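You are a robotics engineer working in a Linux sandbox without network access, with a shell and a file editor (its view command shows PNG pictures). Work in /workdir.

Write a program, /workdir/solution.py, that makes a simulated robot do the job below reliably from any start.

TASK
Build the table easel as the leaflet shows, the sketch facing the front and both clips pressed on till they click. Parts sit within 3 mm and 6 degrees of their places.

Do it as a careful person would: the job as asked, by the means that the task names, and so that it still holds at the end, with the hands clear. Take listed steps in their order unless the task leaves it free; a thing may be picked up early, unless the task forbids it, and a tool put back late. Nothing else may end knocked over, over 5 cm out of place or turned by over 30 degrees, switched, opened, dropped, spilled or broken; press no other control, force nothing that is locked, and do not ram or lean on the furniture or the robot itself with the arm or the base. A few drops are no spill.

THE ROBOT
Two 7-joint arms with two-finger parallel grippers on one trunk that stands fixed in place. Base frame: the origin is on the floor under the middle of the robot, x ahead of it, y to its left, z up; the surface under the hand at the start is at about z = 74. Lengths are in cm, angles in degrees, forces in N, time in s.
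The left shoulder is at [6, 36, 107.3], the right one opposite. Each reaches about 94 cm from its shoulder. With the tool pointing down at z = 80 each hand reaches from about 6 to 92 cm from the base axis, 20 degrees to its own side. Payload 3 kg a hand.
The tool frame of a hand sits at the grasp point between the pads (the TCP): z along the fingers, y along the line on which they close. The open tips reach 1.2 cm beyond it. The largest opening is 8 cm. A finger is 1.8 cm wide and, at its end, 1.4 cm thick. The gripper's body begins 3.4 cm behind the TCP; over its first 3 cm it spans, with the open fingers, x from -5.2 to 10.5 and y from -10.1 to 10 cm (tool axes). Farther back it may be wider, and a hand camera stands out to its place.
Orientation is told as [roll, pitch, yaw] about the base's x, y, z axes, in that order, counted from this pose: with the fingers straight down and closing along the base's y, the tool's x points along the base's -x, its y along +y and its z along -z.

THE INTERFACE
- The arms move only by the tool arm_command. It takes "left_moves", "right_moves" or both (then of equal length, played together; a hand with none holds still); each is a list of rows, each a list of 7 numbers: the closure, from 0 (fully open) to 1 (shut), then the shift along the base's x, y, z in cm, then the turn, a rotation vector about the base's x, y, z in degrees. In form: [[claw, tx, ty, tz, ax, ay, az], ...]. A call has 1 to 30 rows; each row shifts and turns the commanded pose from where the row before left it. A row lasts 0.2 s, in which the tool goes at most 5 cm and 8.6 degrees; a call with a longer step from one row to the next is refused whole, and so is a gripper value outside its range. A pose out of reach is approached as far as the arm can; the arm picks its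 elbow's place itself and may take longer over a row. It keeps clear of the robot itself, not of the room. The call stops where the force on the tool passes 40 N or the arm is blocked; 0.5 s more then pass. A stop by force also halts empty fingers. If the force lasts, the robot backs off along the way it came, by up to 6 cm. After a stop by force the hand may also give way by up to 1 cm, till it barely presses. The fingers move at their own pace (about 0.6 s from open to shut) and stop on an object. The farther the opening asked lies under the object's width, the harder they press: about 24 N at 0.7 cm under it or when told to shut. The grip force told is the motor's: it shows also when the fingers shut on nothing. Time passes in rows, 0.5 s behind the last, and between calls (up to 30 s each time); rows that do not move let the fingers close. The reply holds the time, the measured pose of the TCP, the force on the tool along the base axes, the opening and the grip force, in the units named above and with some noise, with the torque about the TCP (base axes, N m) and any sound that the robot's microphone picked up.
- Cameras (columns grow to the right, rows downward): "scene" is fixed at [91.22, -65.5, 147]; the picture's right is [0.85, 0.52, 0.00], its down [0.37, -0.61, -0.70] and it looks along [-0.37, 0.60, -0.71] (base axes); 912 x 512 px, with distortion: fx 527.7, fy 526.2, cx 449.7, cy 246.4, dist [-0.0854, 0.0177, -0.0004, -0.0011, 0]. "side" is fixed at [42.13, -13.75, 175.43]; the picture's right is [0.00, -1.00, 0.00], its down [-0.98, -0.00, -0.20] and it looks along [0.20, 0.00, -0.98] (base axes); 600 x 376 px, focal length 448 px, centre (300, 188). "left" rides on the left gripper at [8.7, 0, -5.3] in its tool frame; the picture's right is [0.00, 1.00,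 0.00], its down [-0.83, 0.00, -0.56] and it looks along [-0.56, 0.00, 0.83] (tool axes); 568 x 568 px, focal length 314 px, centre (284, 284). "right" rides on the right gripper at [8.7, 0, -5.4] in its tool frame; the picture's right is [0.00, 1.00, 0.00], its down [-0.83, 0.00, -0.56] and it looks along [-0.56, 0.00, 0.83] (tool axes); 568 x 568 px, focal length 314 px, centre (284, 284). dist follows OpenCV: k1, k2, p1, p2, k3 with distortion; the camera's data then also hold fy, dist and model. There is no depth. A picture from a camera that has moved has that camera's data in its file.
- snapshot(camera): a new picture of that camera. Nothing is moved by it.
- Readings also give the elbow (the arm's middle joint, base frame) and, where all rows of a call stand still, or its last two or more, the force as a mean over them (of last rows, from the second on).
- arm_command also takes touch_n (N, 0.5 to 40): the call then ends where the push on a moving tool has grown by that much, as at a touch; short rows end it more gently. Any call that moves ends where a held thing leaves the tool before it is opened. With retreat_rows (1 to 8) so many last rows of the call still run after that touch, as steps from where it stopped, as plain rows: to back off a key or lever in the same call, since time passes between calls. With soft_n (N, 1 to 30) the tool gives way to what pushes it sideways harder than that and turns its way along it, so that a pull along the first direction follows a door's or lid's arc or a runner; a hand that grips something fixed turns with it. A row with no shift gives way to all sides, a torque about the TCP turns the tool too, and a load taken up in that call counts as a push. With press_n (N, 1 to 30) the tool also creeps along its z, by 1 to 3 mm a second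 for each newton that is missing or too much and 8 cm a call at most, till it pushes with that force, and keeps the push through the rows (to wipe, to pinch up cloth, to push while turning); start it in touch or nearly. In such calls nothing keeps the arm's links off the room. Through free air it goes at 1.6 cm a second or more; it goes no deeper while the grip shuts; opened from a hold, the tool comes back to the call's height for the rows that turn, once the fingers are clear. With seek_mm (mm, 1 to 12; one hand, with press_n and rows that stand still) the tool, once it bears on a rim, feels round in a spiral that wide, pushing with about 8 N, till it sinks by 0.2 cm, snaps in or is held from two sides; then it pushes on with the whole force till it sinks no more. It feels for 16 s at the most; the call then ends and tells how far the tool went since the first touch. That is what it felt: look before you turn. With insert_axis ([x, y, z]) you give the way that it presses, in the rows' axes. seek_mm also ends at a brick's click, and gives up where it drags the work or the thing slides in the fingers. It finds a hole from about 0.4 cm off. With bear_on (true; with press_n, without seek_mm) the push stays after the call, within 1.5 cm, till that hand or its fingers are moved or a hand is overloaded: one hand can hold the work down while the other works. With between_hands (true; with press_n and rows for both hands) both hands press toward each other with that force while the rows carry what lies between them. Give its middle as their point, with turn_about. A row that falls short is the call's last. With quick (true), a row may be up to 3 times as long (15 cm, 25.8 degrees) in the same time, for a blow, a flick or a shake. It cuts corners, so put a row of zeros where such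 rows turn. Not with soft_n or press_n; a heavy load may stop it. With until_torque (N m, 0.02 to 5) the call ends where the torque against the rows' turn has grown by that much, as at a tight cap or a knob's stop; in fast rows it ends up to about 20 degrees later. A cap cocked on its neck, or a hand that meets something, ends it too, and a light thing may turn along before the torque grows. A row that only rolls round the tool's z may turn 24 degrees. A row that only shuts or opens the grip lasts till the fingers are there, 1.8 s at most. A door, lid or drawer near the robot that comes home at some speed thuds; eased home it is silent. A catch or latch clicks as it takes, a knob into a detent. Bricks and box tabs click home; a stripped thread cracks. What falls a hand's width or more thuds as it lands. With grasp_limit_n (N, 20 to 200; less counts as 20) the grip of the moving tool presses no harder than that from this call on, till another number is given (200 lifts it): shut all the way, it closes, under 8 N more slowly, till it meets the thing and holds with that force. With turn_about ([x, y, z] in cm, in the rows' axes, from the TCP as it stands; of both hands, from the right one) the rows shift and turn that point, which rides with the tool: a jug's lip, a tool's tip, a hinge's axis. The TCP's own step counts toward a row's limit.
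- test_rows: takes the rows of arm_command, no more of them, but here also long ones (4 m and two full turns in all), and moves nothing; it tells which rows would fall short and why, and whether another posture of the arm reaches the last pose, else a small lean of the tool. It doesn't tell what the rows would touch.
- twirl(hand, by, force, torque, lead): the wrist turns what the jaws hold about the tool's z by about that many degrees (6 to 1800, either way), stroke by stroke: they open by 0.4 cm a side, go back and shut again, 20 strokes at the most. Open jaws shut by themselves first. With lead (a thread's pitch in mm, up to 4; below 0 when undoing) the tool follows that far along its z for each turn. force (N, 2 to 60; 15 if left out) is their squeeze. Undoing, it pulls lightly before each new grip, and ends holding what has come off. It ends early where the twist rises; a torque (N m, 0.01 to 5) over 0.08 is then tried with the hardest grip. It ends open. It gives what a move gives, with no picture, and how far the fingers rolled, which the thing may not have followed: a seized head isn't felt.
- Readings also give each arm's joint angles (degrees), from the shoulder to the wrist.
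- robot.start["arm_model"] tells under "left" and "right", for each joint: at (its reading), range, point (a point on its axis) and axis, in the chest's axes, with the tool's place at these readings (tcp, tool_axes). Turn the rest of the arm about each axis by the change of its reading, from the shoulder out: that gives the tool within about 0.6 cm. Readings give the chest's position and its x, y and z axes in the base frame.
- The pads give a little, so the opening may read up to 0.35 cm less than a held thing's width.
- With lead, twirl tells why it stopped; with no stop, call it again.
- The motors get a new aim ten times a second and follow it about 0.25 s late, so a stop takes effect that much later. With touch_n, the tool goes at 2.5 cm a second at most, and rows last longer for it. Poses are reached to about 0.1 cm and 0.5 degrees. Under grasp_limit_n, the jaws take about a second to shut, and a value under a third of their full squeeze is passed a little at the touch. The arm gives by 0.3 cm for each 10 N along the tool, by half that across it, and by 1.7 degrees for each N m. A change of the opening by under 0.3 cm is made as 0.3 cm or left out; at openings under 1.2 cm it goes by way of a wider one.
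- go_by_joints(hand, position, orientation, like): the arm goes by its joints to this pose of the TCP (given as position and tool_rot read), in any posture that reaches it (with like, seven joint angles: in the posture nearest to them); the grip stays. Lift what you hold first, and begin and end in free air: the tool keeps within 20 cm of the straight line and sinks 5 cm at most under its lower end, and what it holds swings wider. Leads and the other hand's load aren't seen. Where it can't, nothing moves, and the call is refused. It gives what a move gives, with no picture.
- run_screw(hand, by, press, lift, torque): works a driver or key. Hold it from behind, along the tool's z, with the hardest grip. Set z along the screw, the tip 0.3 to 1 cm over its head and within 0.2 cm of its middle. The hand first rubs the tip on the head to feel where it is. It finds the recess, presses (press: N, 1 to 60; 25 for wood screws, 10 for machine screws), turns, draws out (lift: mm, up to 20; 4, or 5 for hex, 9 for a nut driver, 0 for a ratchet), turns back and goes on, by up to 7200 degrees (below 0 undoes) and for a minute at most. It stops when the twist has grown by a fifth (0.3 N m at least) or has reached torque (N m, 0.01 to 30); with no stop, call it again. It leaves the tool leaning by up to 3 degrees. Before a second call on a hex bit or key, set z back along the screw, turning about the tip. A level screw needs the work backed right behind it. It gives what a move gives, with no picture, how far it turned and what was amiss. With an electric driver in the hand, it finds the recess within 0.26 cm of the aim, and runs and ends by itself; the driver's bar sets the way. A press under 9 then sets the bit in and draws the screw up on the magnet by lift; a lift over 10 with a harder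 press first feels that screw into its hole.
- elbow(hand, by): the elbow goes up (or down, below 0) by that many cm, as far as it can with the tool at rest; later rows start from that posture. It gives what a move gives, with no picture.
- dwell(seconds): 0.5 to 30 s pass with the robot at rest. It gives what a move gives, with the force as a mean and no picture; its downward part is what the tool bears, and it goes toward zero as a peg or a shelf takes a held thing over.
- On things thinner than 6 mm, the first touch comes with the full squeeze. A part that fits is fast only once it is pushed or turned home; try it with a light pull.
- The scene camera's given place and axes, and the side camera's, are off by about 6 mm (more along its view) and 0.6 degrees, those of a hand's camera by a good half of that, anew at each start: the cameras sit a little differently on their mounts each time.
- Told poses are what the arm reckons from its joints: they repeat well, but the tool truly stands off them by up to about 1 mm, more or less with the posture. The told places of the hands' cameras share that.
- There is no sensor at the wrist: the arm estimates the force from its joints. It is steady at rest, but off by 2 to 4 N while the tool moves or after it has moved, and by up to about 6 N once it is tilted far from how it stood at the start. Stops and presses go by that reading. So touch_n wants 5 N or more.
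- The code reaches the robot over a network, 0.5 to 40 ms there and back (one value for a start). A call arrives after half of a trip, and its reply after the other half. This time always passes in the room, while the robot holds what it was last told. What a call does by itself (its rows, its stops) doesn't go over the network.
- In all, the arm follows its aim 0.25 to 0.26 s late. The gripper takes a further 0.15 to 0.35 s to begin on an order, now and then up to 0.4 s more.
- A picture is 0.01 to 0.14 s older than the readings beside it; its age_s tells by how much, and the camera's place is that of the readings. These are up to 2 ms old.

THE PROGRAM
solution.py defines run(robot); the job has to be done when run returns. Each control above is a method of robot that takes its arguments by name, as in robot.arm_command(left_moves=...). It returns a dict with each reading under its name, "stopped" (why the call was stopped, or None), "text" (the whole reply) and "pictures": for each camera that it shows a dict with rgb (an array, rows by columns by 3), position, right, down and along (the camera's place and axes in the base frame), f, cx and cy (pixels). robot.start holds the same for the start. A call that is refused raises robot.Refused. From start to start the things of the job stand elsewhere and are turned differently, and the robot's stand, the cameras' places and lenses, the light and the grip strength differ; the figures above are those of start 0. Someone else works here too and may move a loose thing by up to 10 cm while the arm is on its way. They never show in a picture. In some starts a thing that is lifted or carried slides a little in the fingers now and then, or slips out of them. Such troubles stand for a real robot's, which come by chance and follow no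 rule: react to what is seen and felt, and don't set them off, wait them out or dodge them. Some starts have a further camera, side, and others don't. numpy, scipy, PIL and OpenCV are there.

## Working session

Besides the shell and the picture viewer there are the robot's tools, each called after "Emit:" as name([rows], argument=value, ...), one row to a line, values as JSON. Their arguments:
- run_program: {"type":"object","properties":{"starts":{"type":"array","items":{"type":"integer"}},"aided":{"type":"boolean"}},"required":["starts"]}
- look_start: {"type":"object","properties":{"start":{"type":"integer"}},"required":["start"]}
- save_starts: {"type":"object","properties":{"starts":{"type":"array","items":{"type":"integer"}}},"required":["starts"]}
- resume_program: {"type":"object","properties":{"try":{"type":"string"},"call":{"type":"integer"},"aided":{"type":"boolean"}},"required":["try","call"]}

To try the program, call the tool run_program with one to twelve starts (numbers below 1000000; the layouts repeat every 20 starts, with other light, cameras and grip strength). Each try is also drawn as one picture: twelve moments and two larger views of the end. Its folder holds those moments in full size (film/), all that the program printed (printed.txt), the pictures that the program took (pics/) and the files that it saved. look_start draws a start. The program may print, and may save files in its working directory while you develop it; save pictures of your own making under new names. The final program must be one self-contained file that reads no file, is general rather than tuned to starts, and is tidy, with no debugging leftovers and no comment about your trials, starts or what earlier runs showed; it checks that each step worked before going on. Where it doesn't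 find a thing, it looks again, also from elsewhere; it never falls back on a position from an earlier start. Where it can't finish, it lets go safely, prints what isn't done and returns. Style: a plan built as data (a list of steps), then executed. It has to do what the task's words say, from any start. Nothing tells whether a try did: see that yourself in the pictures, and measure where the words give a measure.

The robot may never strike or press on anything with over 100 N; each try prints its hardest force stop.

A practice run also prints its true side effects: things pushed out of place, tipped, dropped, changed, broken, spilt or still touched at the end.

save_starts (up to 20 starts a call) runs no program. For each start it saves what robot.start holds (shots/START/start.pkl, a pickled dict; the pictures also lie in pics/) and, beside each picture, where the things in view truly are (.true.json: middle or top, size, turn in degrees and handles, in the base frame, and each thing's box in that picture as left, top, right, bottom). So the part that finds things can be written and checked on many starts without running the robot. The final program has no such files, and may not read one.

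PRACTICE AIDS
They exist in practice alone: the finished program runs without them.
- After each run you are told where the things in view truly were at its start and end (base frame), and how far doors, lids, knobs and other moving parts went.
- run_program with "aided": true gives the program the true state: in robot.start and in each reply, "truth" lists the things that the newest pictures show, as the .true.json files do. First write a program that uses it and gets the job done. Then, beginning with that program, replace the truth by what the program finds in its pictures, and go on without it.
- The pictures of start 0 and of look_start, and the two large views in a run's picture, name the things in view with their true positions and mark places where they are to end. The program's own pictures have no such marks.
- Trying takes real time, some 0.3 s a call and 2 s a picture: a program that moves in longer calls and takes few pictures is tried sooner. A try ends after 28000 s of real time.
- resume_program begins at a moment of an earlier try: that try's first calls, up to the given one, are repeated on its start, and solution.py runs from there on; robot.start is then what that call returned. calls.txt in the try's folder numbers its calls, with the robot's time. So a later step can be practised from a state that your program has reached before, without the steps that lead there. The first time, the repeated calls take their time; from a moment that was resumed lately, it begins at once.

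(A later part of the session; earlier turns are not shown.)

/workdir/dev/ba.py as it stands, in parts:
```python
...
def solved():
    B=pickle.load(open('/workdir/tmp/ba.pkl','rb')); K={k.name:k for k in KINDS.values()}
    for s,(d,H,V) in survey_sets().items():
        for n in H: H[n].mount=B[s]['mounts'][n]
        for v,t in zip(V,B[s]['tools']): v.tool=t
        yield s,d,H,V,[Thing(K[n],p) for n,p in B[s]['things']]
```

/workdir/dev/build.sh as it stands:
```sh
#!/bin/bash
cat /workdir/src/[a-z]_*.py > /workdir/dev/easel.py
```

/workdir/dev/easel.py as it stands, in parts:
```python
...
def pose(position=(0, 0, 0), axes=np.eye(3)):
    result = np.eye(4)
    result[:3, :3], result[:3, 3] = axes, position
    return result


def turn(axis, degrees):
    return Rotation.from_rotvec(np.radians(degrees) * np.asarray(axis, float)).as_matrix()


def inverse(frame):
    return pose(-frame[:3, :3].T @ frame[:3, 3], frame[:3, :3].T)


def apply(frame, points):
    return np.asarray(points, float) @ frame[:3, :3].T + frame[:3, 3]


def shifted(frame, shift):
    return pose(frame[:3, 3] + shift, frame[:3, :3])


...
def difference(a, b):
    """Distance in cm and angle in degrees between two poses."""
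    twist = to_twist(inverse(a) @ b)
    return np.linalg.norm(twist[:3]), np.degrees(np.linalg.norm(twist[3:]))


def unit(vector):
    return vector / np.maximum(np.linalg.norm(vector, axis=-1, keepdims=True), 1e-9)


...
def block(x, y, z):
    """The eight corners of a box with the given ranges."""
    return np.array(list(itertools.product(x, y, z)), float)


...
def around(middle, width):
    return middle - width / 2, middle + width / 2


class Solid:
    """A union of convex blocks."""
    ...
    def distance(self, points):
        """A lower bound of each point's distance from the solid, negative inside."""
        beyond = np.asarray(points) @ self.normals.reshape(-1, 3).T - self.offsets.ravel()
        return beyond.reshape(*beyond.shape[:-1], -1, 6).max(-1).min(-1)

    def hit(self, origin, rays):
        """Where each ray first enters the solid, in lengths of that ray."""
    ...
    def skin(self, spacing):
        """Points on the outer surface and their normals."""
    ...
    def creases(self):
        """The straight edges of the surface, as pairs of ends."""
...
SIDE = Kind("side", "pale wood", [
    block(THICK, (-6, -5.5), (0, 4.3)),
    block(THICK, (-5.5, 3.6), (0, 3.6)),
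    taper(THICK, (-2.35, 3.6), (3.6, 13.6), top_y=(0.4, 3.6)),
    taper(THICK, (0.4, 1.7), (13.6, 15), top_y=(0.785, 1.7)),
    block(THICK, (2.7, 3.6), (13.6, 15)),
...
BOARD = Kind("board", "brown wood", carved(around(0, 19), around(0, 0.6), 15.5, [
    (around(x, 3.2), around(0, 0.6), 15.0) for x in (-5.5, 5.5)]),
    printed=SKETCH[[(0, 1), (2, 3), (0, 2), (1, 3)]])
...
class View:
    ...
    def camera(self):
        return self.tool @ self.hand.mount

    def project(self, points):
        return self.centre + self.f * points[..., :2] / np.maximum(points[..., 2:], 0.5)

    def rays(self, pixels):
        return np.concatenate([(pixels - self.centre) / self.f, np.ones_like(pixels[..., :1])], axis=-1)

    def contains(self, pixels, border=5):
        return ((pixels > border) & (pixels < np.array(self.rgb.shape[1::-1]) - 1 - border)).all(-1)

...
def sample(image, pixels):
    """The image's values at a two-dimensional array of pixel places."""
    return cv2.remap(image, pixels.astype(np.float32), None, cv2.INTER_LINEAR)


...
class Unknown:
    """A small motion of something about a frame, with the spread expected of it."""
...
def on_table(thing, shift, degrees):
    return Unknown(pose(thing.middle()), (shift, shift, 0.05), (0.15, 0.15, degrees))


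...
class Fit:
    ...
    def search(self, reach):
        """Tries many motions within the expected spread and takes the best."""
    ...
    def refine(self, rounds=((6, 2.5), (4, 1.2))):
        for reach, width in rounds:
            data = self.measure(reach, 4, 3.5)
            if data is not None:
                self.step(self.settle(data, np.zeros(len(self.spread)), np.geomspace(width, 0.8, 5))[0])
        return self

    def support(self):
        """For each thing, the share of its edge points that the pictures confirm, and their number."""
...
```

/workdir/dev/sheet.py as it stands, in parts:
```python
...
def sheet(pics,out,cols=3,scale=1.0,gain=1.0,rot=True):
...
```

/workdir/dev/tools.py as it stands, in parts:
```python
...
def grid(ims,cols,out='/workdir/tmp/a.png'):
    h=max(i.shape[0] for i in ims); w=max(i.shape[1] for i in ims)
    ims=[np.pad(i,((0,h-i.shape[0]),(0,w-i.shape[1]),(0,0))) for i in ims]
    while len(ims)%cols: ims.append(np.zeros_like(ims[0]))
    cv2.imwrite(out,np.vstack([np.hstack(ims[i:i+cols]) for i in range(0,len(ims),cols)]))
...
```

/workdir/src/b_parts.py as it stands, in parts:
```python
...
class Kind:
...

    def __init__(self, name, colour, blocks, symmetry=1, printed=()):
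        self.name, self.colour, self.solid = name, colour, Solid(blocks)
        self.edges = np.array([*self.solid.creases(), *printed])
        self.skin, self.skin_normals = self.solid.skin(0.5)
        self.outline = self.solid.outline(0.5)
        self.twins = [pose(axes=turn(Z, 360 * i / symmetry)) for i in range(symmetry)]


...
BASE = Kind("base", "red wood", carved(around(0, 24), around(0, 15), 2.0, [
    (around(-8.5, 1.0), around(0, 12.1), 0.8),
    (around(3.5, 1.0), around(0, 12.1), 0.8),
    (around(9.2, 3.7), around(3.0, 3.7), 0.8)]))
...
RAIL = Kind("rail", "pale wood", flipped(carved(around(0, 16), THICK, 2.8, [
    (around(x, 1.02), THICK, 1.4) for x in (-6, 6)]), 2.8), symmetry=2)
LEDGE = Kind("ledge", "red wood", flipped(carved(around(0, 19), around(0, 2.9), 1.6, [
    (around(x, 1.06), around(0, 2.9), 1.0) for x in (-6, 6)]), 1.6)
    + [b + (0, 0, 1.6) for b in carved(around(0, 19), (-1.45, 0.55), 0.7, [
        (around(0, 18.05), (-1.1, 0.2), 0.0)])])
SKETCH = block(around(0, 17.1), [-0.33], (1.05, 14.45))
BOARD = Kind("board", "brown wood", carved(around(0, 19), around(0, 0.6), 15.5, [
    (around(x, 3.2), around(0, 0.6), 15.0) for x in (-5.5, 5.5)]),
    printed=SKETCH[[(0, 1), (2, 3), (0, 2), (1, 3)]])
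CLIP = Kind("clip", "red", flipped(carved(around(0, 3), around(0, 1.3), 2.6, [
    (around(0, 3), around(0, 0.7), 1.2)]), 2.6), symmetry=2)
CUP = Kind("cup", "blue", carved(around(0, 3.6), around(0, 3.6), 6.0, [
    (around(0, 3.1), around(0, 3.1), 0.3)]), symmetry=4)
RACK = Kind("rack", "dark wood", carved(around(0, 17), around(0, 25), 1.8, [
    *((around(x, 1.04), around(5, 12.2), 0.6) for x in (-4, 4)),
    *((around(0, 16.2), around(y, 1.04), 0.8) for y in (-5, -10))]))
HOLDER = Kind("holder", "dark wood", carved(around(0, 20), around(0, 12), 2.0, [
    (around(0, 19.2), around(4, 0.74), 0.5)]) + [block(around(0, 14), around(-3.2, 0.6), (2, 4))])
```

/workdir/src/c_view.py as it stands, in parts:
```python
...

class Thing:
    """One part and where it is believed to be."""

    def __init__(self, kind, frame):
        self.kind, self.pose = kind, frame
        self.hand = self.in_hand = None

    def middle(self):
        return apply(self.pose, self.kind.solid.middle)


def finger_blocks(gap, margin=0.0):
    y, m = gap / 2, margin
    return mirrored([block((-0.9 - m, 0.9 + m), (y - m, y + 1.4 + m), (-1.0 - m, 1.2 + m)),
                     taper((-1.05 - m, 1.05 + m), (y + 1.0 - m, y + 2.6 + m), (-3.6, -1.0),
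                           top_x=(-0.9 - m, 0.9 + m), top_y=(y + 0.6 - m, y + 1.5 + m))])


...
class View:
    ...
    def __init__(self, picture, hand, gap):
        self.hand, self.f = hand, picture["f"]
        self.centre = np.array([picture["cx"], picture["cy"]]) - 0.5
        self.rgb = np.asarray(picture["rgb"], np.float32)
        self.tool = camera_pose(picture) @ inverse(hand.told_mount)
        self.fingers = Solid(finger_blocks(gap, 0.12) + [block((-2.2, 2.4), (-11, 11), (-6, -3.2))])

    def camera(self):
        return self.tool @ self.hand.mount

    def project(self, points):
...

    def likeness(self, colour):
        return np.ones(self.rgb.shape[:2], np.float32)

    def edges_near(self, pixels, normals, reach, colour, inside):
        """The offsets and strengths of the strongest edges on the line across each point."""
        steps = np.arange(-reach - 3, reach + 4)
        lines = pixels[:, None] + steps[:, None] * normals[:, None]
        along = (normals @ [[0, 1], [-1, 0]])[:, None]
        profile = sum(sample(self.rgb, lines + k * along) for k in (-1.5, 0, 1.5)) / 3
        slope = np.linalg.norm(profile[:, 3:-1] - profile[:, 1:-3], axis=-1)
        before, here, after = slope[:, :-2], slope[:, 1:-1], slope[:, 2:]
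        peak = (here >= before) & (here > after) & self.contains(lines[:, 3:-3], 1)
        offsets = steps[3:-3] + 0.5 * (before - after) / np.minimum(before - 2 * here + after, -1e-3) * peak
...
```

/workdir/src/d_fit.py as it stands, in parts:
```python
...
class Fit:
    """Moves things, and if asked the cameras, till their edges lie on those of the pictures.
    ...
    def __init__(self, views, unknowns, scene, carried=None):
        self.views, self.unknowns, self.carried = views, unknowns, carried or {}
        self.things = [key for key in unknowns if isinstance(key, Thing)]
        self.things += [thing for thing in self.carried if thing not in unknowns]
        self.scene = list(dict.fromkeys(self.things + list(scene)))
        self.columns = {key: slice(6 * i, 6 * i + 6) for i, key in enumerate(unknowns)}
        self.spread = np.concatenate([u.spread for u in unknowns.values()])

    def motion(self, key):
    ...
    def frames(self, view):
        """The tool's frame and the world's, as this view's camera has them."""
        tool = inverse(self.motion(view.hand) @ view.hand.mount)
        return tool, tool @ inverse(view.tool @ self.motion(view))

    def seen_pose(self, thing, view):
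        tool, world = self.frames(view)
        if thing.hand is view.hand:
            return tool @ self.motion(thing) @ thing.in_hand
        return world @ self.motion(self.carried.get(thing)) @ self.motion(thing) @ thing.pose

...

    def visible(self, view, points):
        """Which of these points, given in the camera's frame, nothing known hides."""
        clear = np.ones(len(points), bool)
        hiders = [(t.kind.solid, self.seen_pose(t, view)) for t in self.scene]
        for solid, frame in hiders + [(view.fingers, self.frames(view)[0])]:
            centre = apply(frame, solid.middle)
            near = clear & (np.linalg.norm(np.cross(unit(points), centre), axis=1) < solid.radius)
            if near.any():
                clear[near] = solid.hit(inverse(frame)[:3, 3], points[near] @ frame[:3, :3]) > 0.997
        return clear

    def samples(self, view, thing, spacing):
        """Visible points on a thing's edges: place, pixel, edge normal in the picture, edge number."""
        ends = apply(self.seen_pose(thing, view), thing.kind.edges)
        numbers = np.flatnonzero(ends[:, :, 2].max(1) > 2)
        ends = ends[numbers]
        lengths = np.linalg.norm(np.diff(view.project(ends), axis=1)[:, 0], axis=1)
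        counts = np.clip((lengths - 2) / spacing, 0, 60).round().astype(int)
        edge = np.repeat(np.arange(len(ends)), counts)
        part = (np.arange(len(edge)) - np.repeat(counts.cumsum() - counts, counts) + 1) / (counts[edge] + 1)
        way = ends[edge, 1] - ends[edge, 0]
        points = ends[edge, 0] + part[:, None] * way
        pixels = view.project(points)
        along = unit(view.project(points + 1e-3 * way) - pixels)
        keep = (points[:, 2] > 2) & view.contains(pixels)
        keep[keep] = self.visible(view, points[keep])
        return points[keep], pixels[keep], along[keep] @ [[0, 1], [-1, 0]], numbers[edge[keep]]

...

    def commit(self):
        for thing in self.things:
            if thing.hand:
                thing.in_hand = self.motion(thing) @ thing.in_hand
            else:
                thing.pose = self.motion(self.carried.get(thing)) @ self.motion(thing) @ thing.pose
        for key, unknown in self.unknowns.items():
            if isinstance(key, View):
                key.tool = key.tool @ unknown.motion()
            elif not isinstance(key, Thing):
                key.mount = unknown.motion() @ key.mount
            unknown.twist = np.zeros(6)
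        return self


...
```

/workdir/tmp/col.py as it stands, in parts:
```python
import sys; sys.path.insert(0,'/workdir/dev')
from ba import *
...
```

View /workdir/tmp/a.png

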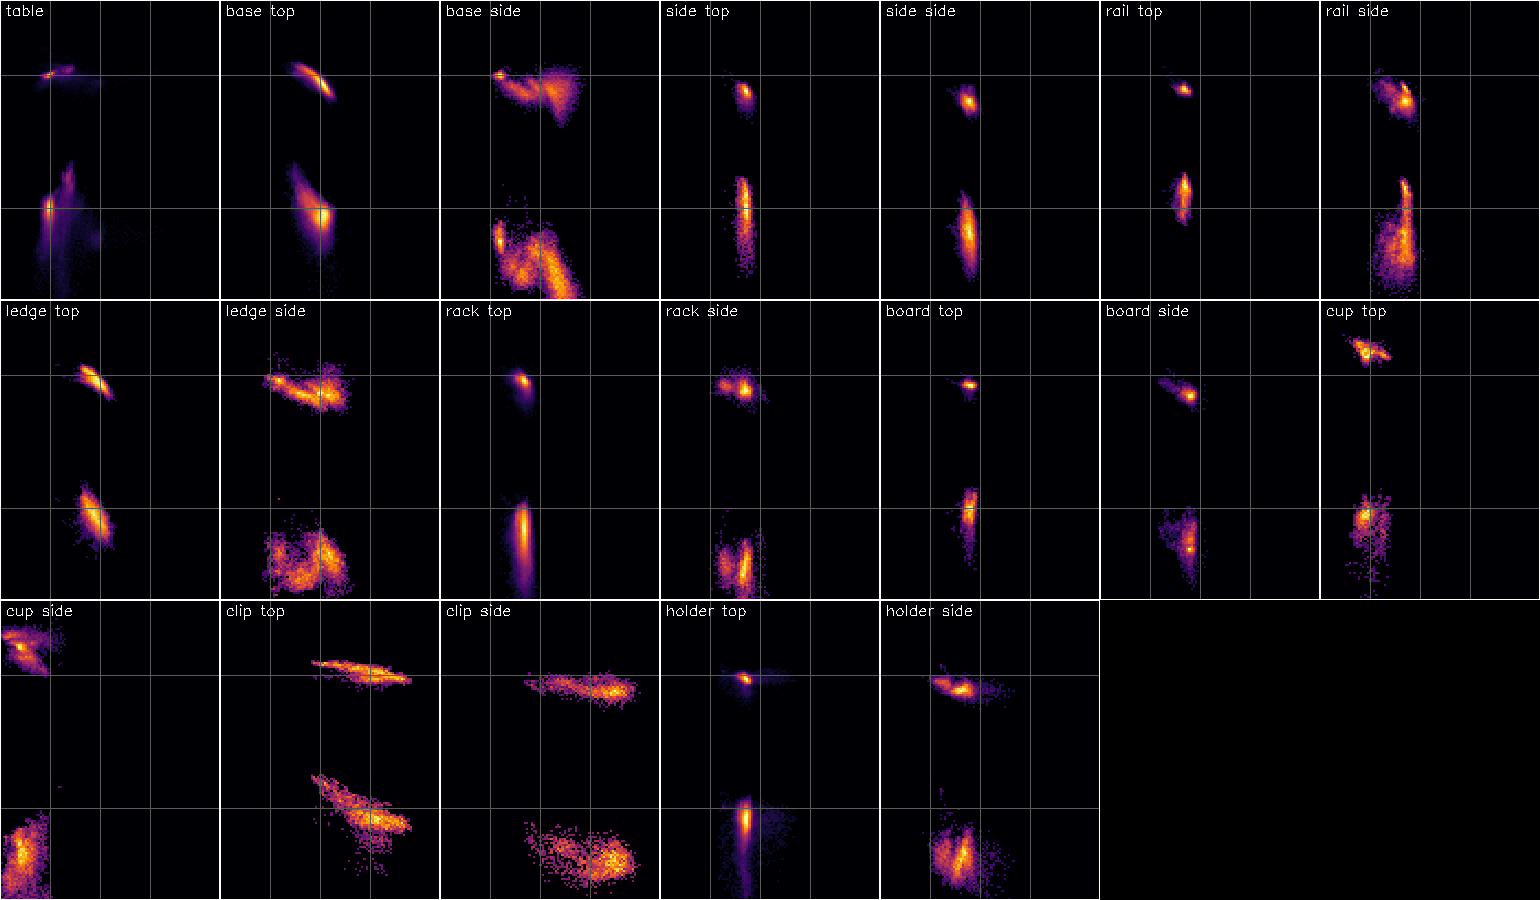

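```bash
cd /workdir && cat > tmp/ortho.py <<'E'
import sys; sys.path.insert(0,'/workdir/dev')
from ba import *
xs=np.arange(120,15,-.4); ys=np.arange(65,-85,-.4)
G=np.stack([*np.meshgrid(xs,ys,indexing='ij'),np.full((len(xs),len(ys)),74.)],-1)
ims=[]
for s,d,H,V,T in solved():
    st=[]
    for v in V:
        c=apply(inverse(v.camera()),G); px=v.project(c); ok=v.contains(px)&(c[...,2]>2)
        F=inverse(v.hand.mount); g=np.stack(np.meshgrid(np.arange(0,568,4.),np.arange(0,568,4.)),-1).reshape(-1,2)
        m=np.isfinite(v.fingers.hit(v.hand.mount[:3,3],v.rays(g)@v.hand.mount[:3,:3].T)).reshape(142,142).astype(np.float32)
        m=cv2.dilate(m,np.ones((3,3))); ok&=sample(m,px/4)<.1
        im=sample(v.rgb,px); im[~ok]=np.nan; st.append(im)
    import warnings; warnings.simplefilter('ignore')
    im=np.nan_to_num(np.nanmedian(st,0)); im=np.clip(255*(im/255)**.75,0,255).astype(np.uint8)[:,:,::-1].copy()
    for x in (50,100): cv2.line(im,(0,int((120-x)/.4)),(8,int((120-x)/.4)),(0,255,255))
    for y in (50,0,-50): cv2.line(im,(int((65-y)/.4),255),(int((65-y)/.4),263),(0,255,255))
    cv2.putText(im,str(s),(10,20),0,.6,(0,255,255),2); ims.append(im)
grid(ims,5)
E
python tmp/ortho.py
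```

```text
(no output)
```

View /workdir/tmp/a.png

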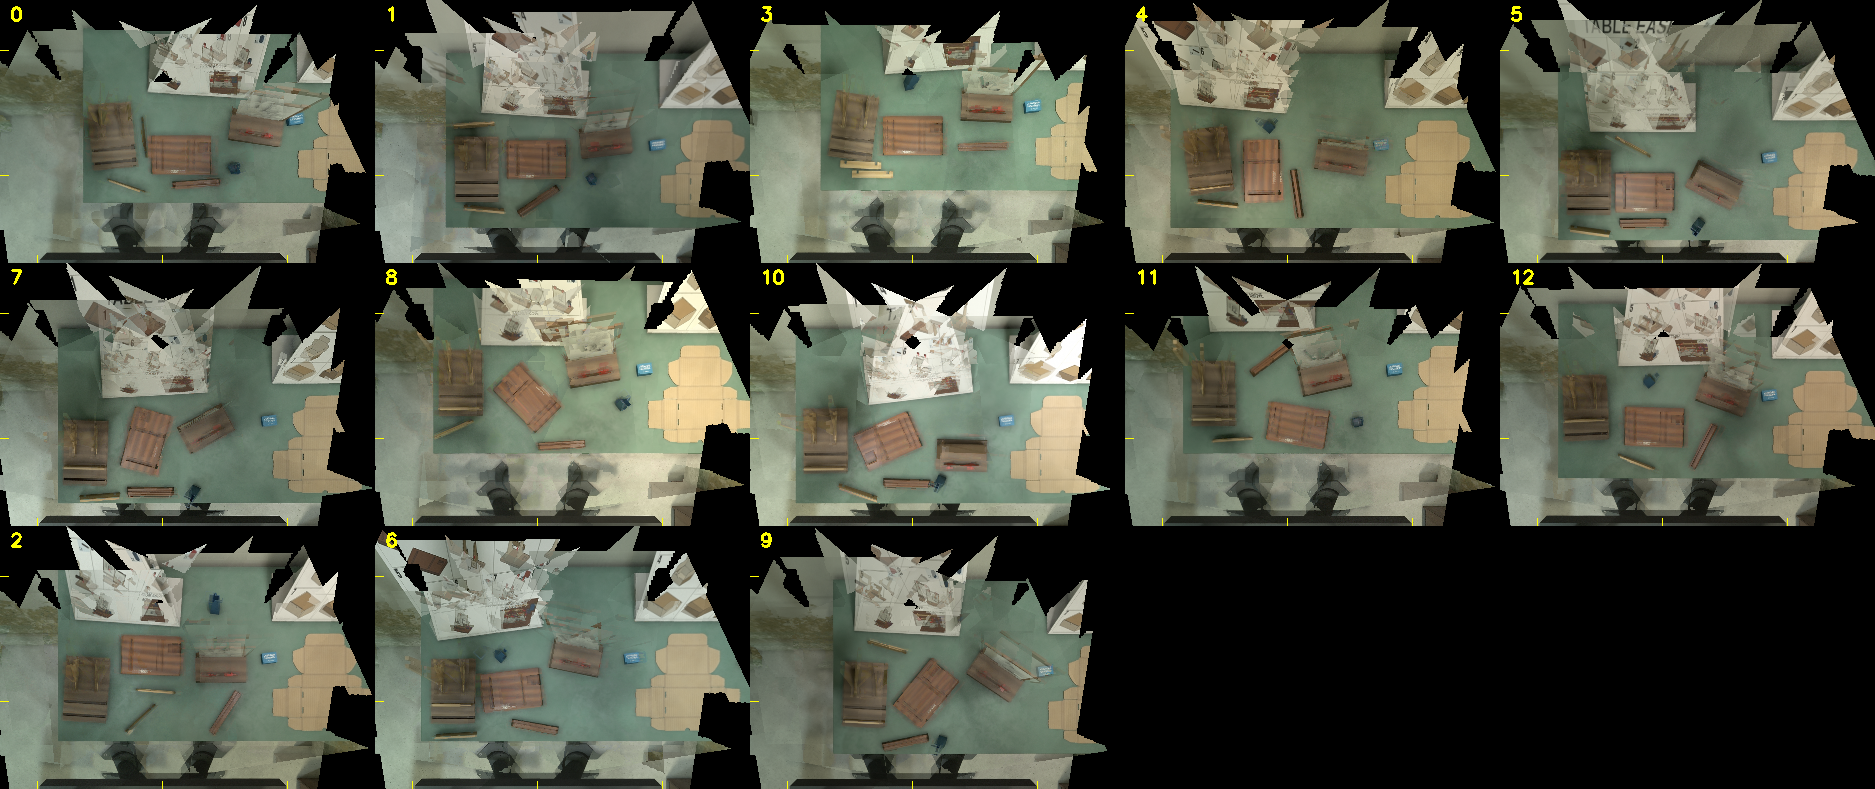

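```bash
cd /workdir && python - <<'E'
import re
p='src/c_view.py'; s=open(p).read()
s=s.replace('''class Thing:
    """One part and where it is believed to be."""
''','''TABLE = 74.0
# Shades of each material: logarithms of red to green, blue to green and brightness, against the table's.
SHADES = {
    "table": [(0, 0, 0), (0, 0, -0.6), (0.04, 0.02, 0.25)],
    "paper": [(0.18, 0.05, 0.7), (0.18, 0.03, 0.2), (0.17, 0.03, -0.5), (0.14, 0, -1.3)],
    "red wood": [(0.55, -0.15, -0.2), (0.48, -0.06, -0.1), (0.4, 0.02, 0.1), (0.32, 0.08, 0.35),
                 (0.55, -0.2, -1.0), (0.68, -0.2, -1.2), (0.45, -0.2, -1.3)],
    "pale wood": [(0.34, -0.18, 0.3), (0.36, -0.25, -0.1), (0.38, -0.33, -0.4), (0.36, -0.35, -0.9)],
    "brown wood": [(0.39, -0.12, 0), (0.4, -0.24, -0.6)],
    "dark wood": [(0.34, -0.05, -0.2), (0.35, -0.1, -0.7), (0.33, -0.18, -1.1)],
    "red": [(0.62, 0.12, 0.3), (0.78, 0.08, 0.1), (0.93, 0.03, -0.1), (1.08, 0, -0.2), (1.25, -0.05, -0.3),
            (0.9, -0.15, -0.9), (1.08, -0.18, -1.0), (1.27, -0.2, -1.0)],
    "blue": [(-0.03, 0.27, -0.1), (-0.15, 0.38, -0.4), (-0.33, 0.47, -0.7), (-0.28, 0.32, -1.1), (-0.2, 0.17, -1.6)],
}
SHADE_SPREAD = np.float32([0.06, 0.06, 0.35])


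class Thing:
    """One part and where it is believed to be."""
''')
s=s.replace('''        self.fingers = Solid(finger_blocks(gap, 0.12) + [block((-2.2, 2.4), (-11, 11), (-6, -3.2))])
''','''        self.fingers = Solid(finger_blocks(gap, 0.12) + [block((-2.2, 2.4), (-11, 11), (-6, -3.2))])
        logs = np.log(cv2.GaussianBlur(self.rgb, (0, 0), 0.8) + 8)
        self.shades = logs @ np.float32([[1, 0, 1 / 3], [-1, -1, 1 / 3], [0, 1, 1 / 3]])
        self.likenesses = None
''')
s=s.replace('''    def likeness(self, colour):
        return np.ones(self.rgb.shape[:2], np.float32)
''','''    def likeness(self, colour):
        """How much each pixel looks like this material, from 0 to 1."""
        if self.likenesses is None:
            shades = ((self.shades - self.hand.table_shade) / SHADE_SPREAD).reshape(-1, 3)
            square, odds = (shades * shades) @ np.ones(3, np.float32), {}
            for name, typical in SHADES.items():
                nearest = np.min([t @ t - shades @ (2 * t) for t in np.float32(typical) / SHADE_SPREAD], axis=0)
                odds[name] = (1 + (square + nearest).reshape(self.rgb.shape[:2]) / 5) ** -4
            best = np.max(list(odds.values()), axis=0) + 1e-3
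            self.likenesses = {name: value / best for name, value in odds.items()}
        return self.likenesses[colour]
''')
s+='''

def first_hit(solids, rays):
    """Where rays from the camera first meet one of these solids, each given with its pose in the camera."""
    first, ways = np.full(len(rays), np.inf), unit(rays)
    for solid, frame in solids:
        centre = apply(frame, solid.middle)
        near = centre @ centre - (ways @ centre) ** 2 < solid.radius ** 2
        if near.any():
            first[near] = np.minimum(first[near], solid.hit(inverse(frame)[:3, 3], rays[near] @ frame[:3, :3]))
    return first
'''
open(p,'w').write(s)
p='src/d_fit.py'; s=open(p).read()
a=s.index('    def visible(self'); b=s.index('    def samples(self')
s=s[:a]+'''    def hiders(self, view):
        return [(t.kind.solid, self.seen_pose(t, view)) for t in self.scene] + [(view.fingers, self.frames(view)[0])]

    def visible(self, view, points):
        """Which of these points, given in the camera's frame, are in the picture and not hidden."""
        keep = (points[:, 2] > 2) & view.contains(view.project(points))
        keep[keep] = first_hit(self.hiders(view), points[keep]) > 0.997
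        return keep

'''+s[b:]
s=s.replace('''        keep = (points[:, 2] > 2) & view.contains(pixels)
        keep[keep] = self.visible(view, points[keep])
''','''        keep = self.visible(view, points)
''')
s=s.replace('''        self.spread = np.concatenate([u.spread for u in unknowns.values()])
''','''        self.spread = np.concatenate([u.spread for u in unknowns.values()] + [[]])
''')
s=s.replace('''    def commit(self):''','''    def colouring(self, thing):
        """How well the pictures show a thing's own colours on its faces, from 0 to 1."""
        kind, total, weight = thing.kind, 0.0, 1e-9
        for view in self.views:
            frame = self.seen_pose(thing, view)
            points = apply(frame, kind.skin)
            area = -(kind.skin_normals @ frame[:3, :3].T * unit(points)).sum(1) / (points ** 2).sum(1)
            keep = np.flatnonzero(area > 0)
            keep = keep[self.visible(view, points[keep])]
            if len(keep):
                own, paper = (sample(view.likeness(colour), view.project(points[keep])[None])[0]
                              for colour in (kind.colour, "paper"))
                total += np.where(kind.papered[keep], paper, own) @ area[keep]
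                weight += area[keep].sum()
        return total / weight

    def commit(self):''')
open(p,'w').write(s)
p='src/b_parts.py'; s=open(p).read()
s=s.replace('''symmetry=1, printed=()):''','''symmetry=1, sheet=None):''')
s=s.replace('''        self.edges = np.array([*self.solid.creases(), *printed])
        self.skin, self.skin_normals = self.solid.skin(0.5)
''','''        self.edges = self.solid.creases()
        self.skin, self.skin_normals = self.solid.skin(0.5)
        self.papered = np.zeros(len(self.skin), bool)
        if sheet is not None:
            self.edges = np.vstack([self.edges, sheet[[(0, 1), (1, 5), (5, 4), (4, 0)]]])
            self.papered = Solid([sheet]).distance(self.skin) < 0
''')
s=s.replace('''SKETCH = block(around(0, 17.1), [-0.33], (1.05, 14.45))
''','')
s=s.replace('''    printed=SKETCH[[(0, 1), (2, 3), (0, 2), (1, 3)]])''','''    sheet=block(around(0, 17.1), (-0.33, -0.29), (1.05, 14.45)))''')
open(p,'w').write(s)
E
cat > src/e_find.py <<'E'


# ---------------------------------------------------------------------------- finding things

CELL = 0.4
FACES_UP = [np.eye(3), turn(X, 90), turn(X, -90), turn(X, 180), turn(Y, 90), turn(Y, -90)]


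def table_shade(views):
    """The table's shade in one camera: that of the greenest part of what lies before the robot."""
    cells = np.array(list(itertools.product(range(40, 90), range(-35, 35), [TABLE])))
    shades = []
    for view in views:
        points = apply(inverse(view.camera()), cells)
        shades.append(sample(view.shades, view.project(points[Fit([], {}, []).visible(view, points)])[None])[0])
    shades = np.vstack(shades)
    shade = np.median(shades[shades[:, 0] < np.percentile(shades[:, 0], 30)], axis=0)
    return np.median(shades[np.abs(shades - shade)[:, :2].max(1) < 0.07], axis=0)


def resting(kind):
    """The different ways in which a part can lie on a level top, each with its middle over the origin."""
    ways = []
    for axes in FACES_UP:
        size = np.abs(axes) @ (kind.solid.high - kind.solid.low)
        same = any(np.allclose(axes[2] @ twin[:3, :3], way[2, :3]) for way in ways for twin in kind.twins)
        if size[2] < 4 * size[:2].min() and not same:
            ways.append(pose(Z * size[2] / 2 - axes @ kind.solid.middle, axes))
    return ways


def same_place(kind, a, b, cm, degrees):
    middle = pose(kind.solid.middle)
    return any((np.array(difference(a @ twin @ middle, b @ middle)) < (cm, degrees)).all() for twin in kind.twins)


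def overlap(a, b):
    """How deep two things are believed to lie in each other."""
    return -b.kind.solid.distance(apply(inverse(b.pose) @ a.pose, a.kind.outline)).min()


class Chart:
    """What several pictures show on level planes over the table, as far as no known thing hides it."""

    def __init__(self, views, scene, x=(18, 116), y=(-70, 62)):
        self.views = views
        self.cells = np.stack(np.meshgrid(np.arange(*x, CELL), np.arange(*y, CELL), [0.0], indexing="ij"), -1)[:, :, 0]
        self.depths = []
        for view in views:
            pixels = np.stack(np.meshgrid(*(np.arange(0.0, n, 4) for n in view.rgb.shape[1::-1])), -1)
            depth = first_hit(Fit([], {}, scene).hiders(view), view.rays(pixels).reshape(-1, 3))
            depth = np.minimum(depth, 500).reshape(pixels.shape[:2]).astype(np.float32)
            self.depths.append(cv2.erode(depth, np.ones((3, 3))))

    def layers(self, colour, height):
        """Each picture's likeness to a material at this height, and where that picture sees the plane."""
        likes, seen = [], []
        for view, depth in zip(self.views, self.depths):
            points = apply(inverse(view.camera()), self.cells + Z * height)
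            pixels = view.project(points)
            likes.append(sample(view.likeness(colour), pixels))
            seen.append(view.contains(pixels) & (points[..., 2] > 2) & (points[..., 2] < sample(depth, pixels / 4) + 1))
        return np.array(likes), np.array(seen)

    def agreed(self, colour, height):
        likes, seen = self.layers(colour, height)
        return np.exp(((np.log(likes + 0.1) * seen).sum(0) - 0.3) / (seen.sum(0) + 0.25))

    def guesses(self, kind, ways, floors, count):
        """The poses at which the part's footprint best matches its colour."""
        found = []
        for way, floor in itertools.product(ways, floors):
            middle = apply(way, kind.solid.middle)
            layer = self.agreed(kind.colour, floor + middle[2]).astype(np.float32)
            half = int((kind.solid.radius + 2) / CELL)
            for yaw in range(0, 360, 4):
                placed = pose(axes=turn(Z, yaw)) @ way
                scores = cv2.filter2D(layer, -1, footprint(kind, placed, half), borderType=cv2.BORDER_REPLICATE)
                peaks = np.argwhere((scores == cv2.dilate(scores, np.ones((7, 7)))) & (scores > 0.12))
                for i, j in sorted(peaks, key=lambda at: -scores[tuple(at)])[:4]:
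                    found.append((scores[i, j], shifted(placed, self.cells[i, j] + Z * floor)))
        best = []
        for _, frame in sorted(found, key=lambda entry: -entry[0]):
            if len(best) < count and not any(same_place(kind, frame, other, 2, 20) for other in best):
                best.append(frame)
        return best


def footprint(kind, frame, half):
    """Weights for matching: positive under the part, negative in a ring around it."""
    under = np.zeros((2 * half + 1,) * 2, np.uint8)
    for corners in apply(frame, kind.solid.blocks):
        hull = cv2.convexHull(np.rint(16 * (corners[:, 1::-1] / CELL + half)).astype(np.int32))
        cv2.fillConvexPoly(under, hull, 1, shift=4)
    away = cv2.distanceTransform(1 - under, cv2.DIST_L2, 3) * CELL
    ring = (away > 0.5) & (away < 1.8)
    return np.float32(under / under.sum() - ring / ring.sum())
E
dev/build.sh; cat > tmp/t1.py <<'E'
import sys; sys.path.insert(0,'/workdir/dev')
from ba import *
ims=[]
for s,d,H,V,T in solved():
    t0=time.time()
    for h in H.values(): h.table_shade=table_shade([v for v in V if v.hand is h]); h.mount=h.told_mount.copy()
    C=Chart(V,[]); out=[]
    for k in (BASE,RACK,HOLDER,RAIL,LEDGE,CUP,CLIP):
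        ways=resting(k)[:2 if k is RAIL else 1]
        G=C.guesses(k,ways,[TABLE+2.6 if k is CLIP else TABLE],12)
        for t in T:
            if t.kind is k:
                r=[i for i,g in enumerate(G) if same_place(k,g,t.pose,1.8,8)]
                out.append(f'{k.name}:{r[0] if r else "-"}'+(f'({np.linalg.norm((apply(G[r[0]],k.solid.middle)-t.middle())[:2]):.1f})' if r else ''))
    print(s,round(time.time()-t0,1),*out)
    if s in(3,8): ims+=[cv2.cvtColor(np.clip(255*C.agreed(c,TABLE+z),0,255).astype(np.uint8)[::-1,::-1].copy(),cv2.COLOR_GRAY2BGR) for c,z in (('table',0),('paper',0),('red wood',1),('dark wood',1),('pale wood',1.4))]
grid(ims,5)
E
python tmp/t1.py
```

```text
0 3.4 base:0(0.5) rack:1(0.4) holder:3(0.8) rail:0(0.2) rail:1(0.3) ledge:1(0.4) cup:- clip:1(0.2) clip:0(0.2)
1 3.3 base:0(0.8) rack:1(0.7) holder:1(0.5) rail:1(0.6) rail:0(0.6) ledge:0(1.0) cup:- clip:- clip:-
3 3.4 base:0(0.1) rack:1(0.2) holder:1(0.6) rail:2(0.6) rail:6(0.4) ledge:1(0.3) cup:- clip:- clip:1(0.1)
4 3.3 base:0(0.1) rack:1(0.3) holder:1(0.4) rail:0(0.2) rail:1(0.3) ledge:0(0.1) cup:0(0.4) clip:- clip:-
5 3.3 base:1(0.1) rack:1(0.1) holder:- rail:0(0.5) rail:1(0.3) ledge:1(0.5) cup:0(0.5) clip:0(0.2) clip:1(0.6)
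7 3.3 base:1(0.3) rack:1(0.2) holder:1(0.7) rail:1(0.8) rail:0(0.8) ledge:0(0.2) cup:- clip:0(0.3) clip:7(0.2)
8 3.3 base:1(0.2) rack:1(0.6) holder:1(0.4) rail:0(0.6) rail:1(0.6) ledge:0(0.4) cup:0(0.5) clip:1(0.4) clip:2(0.3)
10 3.3 base:0(0.3) rack:1(0.2) holder:- rail:0(0.4) rail:1(0.5) ledge:1(0.1) cup:0(0.6) clip:- clip:-
11 3.4 base:1(0.3) rack:1(0.3) holder:1(1.5) rail:0(0.2) rail:1(0.3) ledge:0(1.6) cup:4(0.5) clip:0(0.2) clip:1(0.5)
12 3.4 base:0(0.4) rack:1(0.4) holder:1(0.3) rail:1(0.6) rail:0(0.7) ledge:1(0.3) cup:0(0.6) clip:0(0.3) clip:1(0.4)
2 3.4 base:0(0.1) rack:1(0.5) holder:1(0.9) rail:0(0.3) rail:1(0.3) ledge:1(0.3) cup:1(0.8) clip:- clip:-
6 3.5 base:0(0.5) rack:1(0.1) holder:1(0.6) rail:3(0.8) rail:0(0.3) ledge:0(0.2) cup:0(0.5) clip:3(0.2) clip:0(0.4)
9 3.4 base:0(0.4) rack:1(0.1) holder:1(1.5) rail:1(0.5) rail:0(0.5) ledge:1(0.5) cup:0(0.9) clip:0(0.4) clip:1(0.6)
```

View /workdir/tmp/a.png

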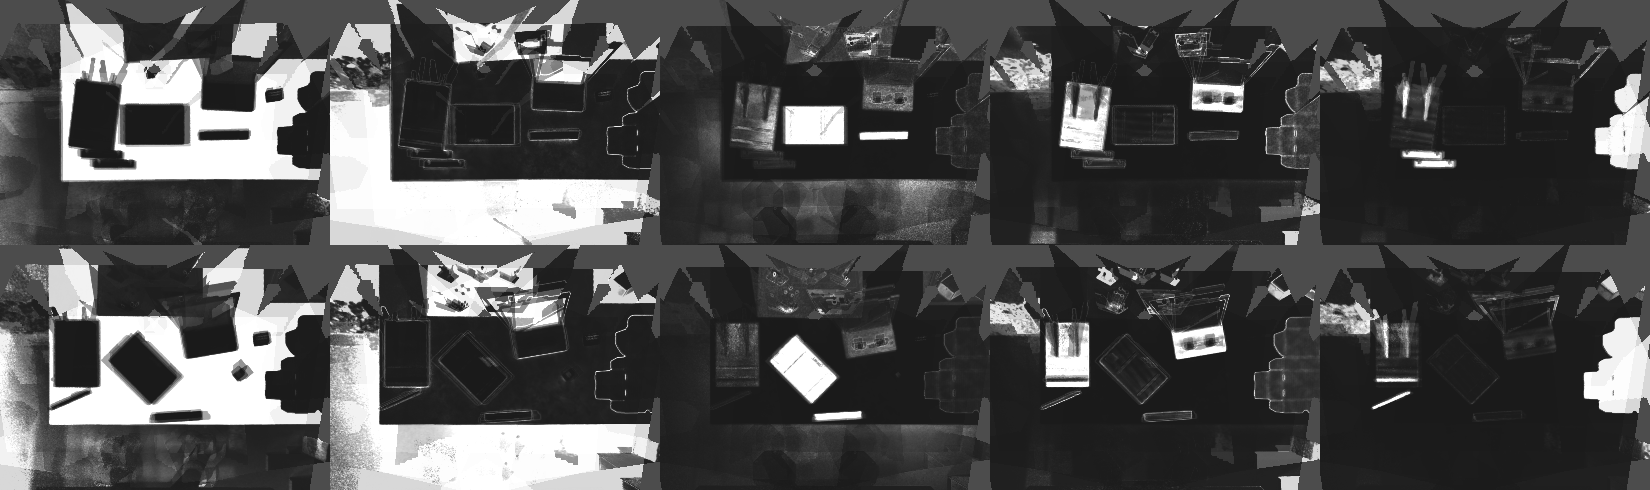

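```bash
cd /workdir && python - <<'E'
p='src/e_find.py'; s=open(p).read()
a=s.index('def same_place'); b=s.index('def overlap')
s=s[:a]+'''def apart(kind, a, b):
    """How far a part's corners lie apart in two poses; a turn that leaves it looking the same doesn't count."""
    corners = block(*zip(kind.solid.low, kind.solid.high))
    return min(np.linalg.norm(apply(a @ twin, corners) - apply(b, corners), axis=1).max() for twin in kind.twins)


'''+s[b:]
s=s.replace("not any(same_place(kind, frame, other, 2, 20) for other in best)","all(apart(kind, frame, other) > 0.25 * kind.solid.radius for other in best)")
s=s.replace("- 0.3) / (seen","- 0.5) / (seen")
open(p,'w').write(s)
E
dev/build.sh; cat > tmp/t1.py <<'E'
import sys; sys.path.insert(0,'/workdir/dev')
from ba import *
for s,d,H,V,T in solved():
    t0=time.time()
    for h in H.values(): h.table_shade=table_shade([v for v in V if v.hand is h]); h.true=h.mount; h.mount=h.told_mount.copy()
    C=Chart(V,[]); out=[]
    best=[]
    for g in C.guesses(BASE,resting(BASE)[:1],[TABLE],2):
        t=Thing(BASE,g); U={t:on_table(t,.6,2)}; U.update({h:Unknown(pose(h.mount[:3,3]),.35,.3) for h in H.values()})
        f=Fit(V,U,[]).search(18).refine(); best.append((f.support()[t][0],f,t))
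    best.sort(key=lambda e:-e[0]); best[0][1].commit()
    print(s,'base',[round(b[0],2) for b in best],round(apart(BASE,best[0][2].pose,[t for t in T if t.kind is BASE][0].pose),2),[np.round(difference(h.true,h.mount),2) for h in H.values()])
    scene=[best[0][2]]
    for k in (RACK,HOLDER,RAIL,LEDGE,CUP):
        ways=resting(k)[:2 if k is RAIL else 1]
        G=Chart(V,scene).guesses(k,ways,[TABLE],6); out=[]
        for g in G:
            t=Thing(k,g); f=Fit(V,{t:on_table(t,.8,60/k.solid.radius**1.3)},scene).search(18).refine(); sup=f.support()[t]; c=f.colouring(t); f.commit()
            e=min(apart(k,t.pose,x.pose) for x in T if x.kind is k)
            out.append(f"{'*' if e<.5 else ''}{sup[0]:.2f}/{c:.2f}")
        print('  ',k.name,*out,end=';')
        scene+=[t for t in T if t.kind is k or k is RACK and t.kind is SIDE or k is HOLDER and t.kind is BOARD]
    print(round(time.time()-t0,1))
E
python tmp/t1.py
```

```text
0 base [np.float64(0.98), np.float64(0.57)] 0.06 [array([0.11, 0.08]), array([0.15, 0.18])]
   rack 0.52/0.81 *0.79/0.83 0.52/0.81 *0.79/0.83 0.27/0.63 0.19/0.65;   holder 0.49/0.71 *0.63/0.70 0.33/0.83 0.39/0.82 0.30/0.96 0.29/0.95;   rail *0.98/0.89 *0.96/0.88 0.78/0.74 0.78/0.75 0.78/0.73 0.76/0.75;   ledge 0.51/0.77 *0.97/0.85 0.04/0.38 0.23/0.97 0.72/0.99 0.20/0.85;   cup *0.84/0.89 *0.84/0.89 *0.78/0.89 0.71/0.68 0.82/0.65 0.39/0.63;6.8
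1 base [np.float64(0.99), np.float64(0.64)] 0.03 [array([0.1, 0.1]), array([0.01, 0.01])]
   rack 0.47/0.81 *0.82/0.82 0.24/0.70 0.38/0.71 0.19/0.63 0.26/0.60;   holder 0.34/0.73 *0.56/0.70 0.29/0.70 0.43/0.82 0.31/0.67 *0.56/0.70;   rail *0.99/0.93 *0.95/0.88 0.11/0.64 0.09/0.55 0.28/0.63 0.12/0.64;   ledge *0.97/0.81 0.43/0.62 0.39/0.83 0.58/1.00 0.27/0.91 0.68/0.96;   cup *0.85/0.90 *0.84/0.90 *0.85/0.90 *0.85/0.90 0.69/0.72 0.60/0.73;6.4
3 base [np.float64(0.98), np.float64(0.63)] 0.06 [array([0.09, 0.1 ]), array([0.09, 0.12])]
   rack 0.54/0.81 *0.82/0.81 0.31/0.71 0.44/0.69 0.27/0.69 0.44/0.69;   holder 0.53/0.71 *0.67/0.69 0.53/0.71 *0.67/0.69 0.34/0.82 0.42/0.81;   rail 0.49/0.95 *1.00/0.96 0.86/0.91 0.32/0.70 1.00/0.94 *0.84/0.88;   ledge 0.89/0.93 *0.99/0.93 0.54/0.83 0.06/0.54 0.16/0.98 0.28/0.96;   cup 0.50/0.64 0.52/0.64 0.51/0.64 0.40/0.62 0.37/0.62 *0.97/0.95;6.5
4 base [np.float64(0.98), np.float64(0.64)] 0.09 [array([0.15, 0.19]), array([0.11, 0.13])]
   rack 0.49/0.74 *0.76/0.74 0.41/0.68 0.41/0.64 0.29/0.65 0.42/0.72;   holder 0.58/0.77 *0.67/0.76 0.58/0.77 *0.68/0.76 0.58/0.77 *0.68/0.76;   rail *0.99/0.91 0.78/0.89 0.78/0.77 0.52/0.91 0.54/0.91 0.30/0.55;   ledge *0.98/0.77 0.31/0.73 0.33/0.91 0.10/0.49 0.41/0.89 0.14/0.47;   cup *0.93/0.95 *0.94/0.95 *0.94/0.95 0.81/0.79 *0.95/0.95 *0.94/0.95;6.5
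5 base [np.float64(0.98), np.float64(0.54)] 0.05 [array([0.19, 0.2 ]), array([0.13, 0.13])]
   rack 0.40/0.77 *0.76/0.79 0.40/0.70 0.28/0.71 0.22/0.70 0.45/0.70;   holder 0.28/0.95 0.33/0.94 0.23/0.84 0.40/0.83 0.32/0.84 0.40/0.82;   rail *0.92/0.92 *0.99/0.90 0.34/0.66 0.31/0.68 0.42/0.94 0.31/0.68;   ledge 0.51/0.86 *0.92/0.83 0.25/0.99 0.41/0.63 0.12/0.99 0.13/0.55;   cup *0.89/0.86 *0.89/0.86 *0.90/0.84 *0.89/0.86 0.75/0.75 0.73/0.74;6.6
7 base [np.float64(0.97), np.float64(0.65)] 0.08 [array([0.23, 0.26]), array([0.1 , 0.15])]
   rack 0.45/0.75 *0.70/0.75 0.45/0.75 0.27/0.73 0.45/0.75 *0.70/0.75;   holder 0.33/0.80 0.34/0.80 0.59/0.76 *0.69/0.73 0.30/0.77 0.31/0.77;   rail *1.00/0.93 0.72/0.89 0.47/0.69 0.45/0.70 0.44/0.70 *1.00/0.93;   ledge 0.63/0.86 *0.95/0.80 0.40/0.92 0.34/0.99 0.08/0.58 0.55/0.87;   cup 0.77/0.83 0.80/0.83 0.62/0.73 0.52/0.75 0.45/0.72 *0.93/0.85;6.4
8 base [np.float64(0.94), np.float64(0.57)] 0.05 [array([0.07, 0.06]), array([0.07, 0.05])]
   rack 0.42/0.76 *0.66/0.76 0.33/0.71 0.49/0.70 0.42/0.76 *0.66/0.76;   holder 0.34/0.92 0.34/0.92 0.53/0.72 *0.69/0.71 0.53/0.72 *0.69/0.71;   rail *0.98/0.93 0.76/0.95 0.31/0.93 0.32/0.91 0.14/0.70 0.17/0.69;   ledge *0.99/0.87 0.70/0.88 *0.98/0.87 0.73/0.87 0.22/0.95 0.11/0.57;   cup *0.92/0.90 *0.92/0.91 0.54/0.65 *0.91/0.90 0.54/0.64 0.54/0.65;6.5
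10 base [np.float64(0.98), np.float64(0.6)] 0.05 [array([0.14, 0.17]), array([0.11, 0.11])]
   rack 0.48/0.71 *0.69/0.72 0.40/0.65 0.44/0.60 0.48/0.71 *0.69/0.72;   holder 0.40/0.91 0.37/0.91 0.36/0.89 0.34/0.89 0.32/0.84 0.38/0.84;   rail *0.99/0.88 0.72/0.89 0.78/0.75 0.28/0.63 0.32/0.61 0.35/0.91;   ledge 0.55/0.84 *0.93/0.79 0.07/0.99 0.33/0.90 0.53/0.92 0.11/0.91;   cup 0.77/0.82 *0.94/0.87 *0.93/0.88 *0.93/0.88 0.53/0.78 0.68/0.81;6.8
11 base [np.float64(0.97), np.float64(0.58)] 0.03 [array([0.03, 0.01]), array([0.1 , 0.09])]
   rack 0.44/0.79 *0.72/0.78 0.34/0.74 0.46/0.73 0.43/0.79 0.21/0.75;   holder 0.54/0.72 *0.69/0.71 0.32/0.95 0.33/0.95 0.31/0.91 0.30/0.92;   rail *0.97/0.92 0.77/0.96 0.32/0.93 0.27/0.90 0.13/0.67 0.16/0.66;   ledge *0.96/0.81 0.73/0.71 0.10/0.35 0.37/0.94 0.40/0.71 0.44/0.99;   cup *0.92/0.89 0.56/0.67 0.55/0.68 0.56/0.67 *0.92/0.89 *0.92/0.89;6.6
12 base [np.float64(0.99), np.float64(0.6)] 0.05 [array([0.07, 0.05]), array([0.07, 0.05])]
   rack 0.45/0.75 *0.68/0.75 0.46/0.75 *0.68/0.75 0.13/0.61 0.23/0.59;   holder 0.50/0.74 *0.68/0.72 0.50/0.74 *0.68/0.72 0.27/0.76 0.28/0.76;   rail *0.97/0.91 0.78/0.96 0.14/0.44 0.15/0.34 0.81/0.81 0.13/0.69;   ledge 0.88/0.86 *0.97/0.88 0.33/0.99 0.40/0.78 0.27/0.94 0.51/0.97;   cup *0.89/0.97 *0.88/0.97 *0.88/0.97 0.28/0.84 0.63/0.72 0.65/0.72;6.8
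2 base [np.float64(0.98), np.float64(0.57)] 0.04 [array([0.05, 0.05]), array([0.04, 0.05])]
   rack 0.49/0.79 *0.78/0.80 0.22/0.67 0.35/0.68 0.14/0.63 0.22/0.61;   holder 0.49/0.75 *0.68/0.73 0.29/0.81 0.41/0.80 0.37/0.69 *0.68/0.73;   rail *0.99/0.91 *0.97/0.95 0.76/0.74 0.34/0.91 0.33/0.91 0.79/0.79;   ledge 0.90/0.90 *0.99/0.90 0.52/0.98 0.51/0.90 0.15/0.99 0.09/0.96;   cup *0.92/0.97 *0.93/0.97 0.68/0.70 *0.92/0.97 0.66/0.70 *0.92/0.97;6.6
6 base [np.float64(0.98), np.float64(0.59)] 0.05 [array([0.11, 0.13]), array([0.09, 0.08])]
   rack 0.56/0.71 *0.80/0.72 0.30/0.62 0.42/0.62 0.29/0.56 0.30/0.65;   holder 0.47/0.75 *0.64/0.73 0.47/0.75 *0.64/0.73 0.47/0.75 *0.64/0.73;   rail *0.97/0.94 0.79/0.88 0.52/0.58 0.51/0.60 0.41/0.90 0.45/0.89;   ledge *0.97/0.84 0.49/0.83 0.44/0.88 0.28/0.95 0.55/0.60 0.41/0.99;   cup *0.91/0.95 *0.90/0.95 *0.92/0.95 0.66/0.68 0.65/0.69 0.57/0.69;7.0
9 base [np.float64(0.97), np.float64(0.64)] 0.02 [array([0.14, 0.15]), array([0.06, 0.05])]
   rack 0.49/0.76 *0.77/0.77 0.43/0.70 0.37/0.65 0.24/0.65 0.41/0.64;   holder 0.50/0.77 *0.65/0.75 0.38/0.95 0.33/0.94 0.30/0.96 0.30/0.96;   rail *0.98/0.94 0.76/0.92 0.34/0.84 0.30/0.62 0.28/0.61 0.29/0.79;   ledge *0.94/0.82 0.49/0.84 0.16/0.97 0.38/0.79 0.15/0.36 0.18/0.88;   cup *0.95/0.90 *0.95/0.89 *0.94/0.89 0.22/0.77 *0.94/0.90 *0.94/0.90;7.2
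```

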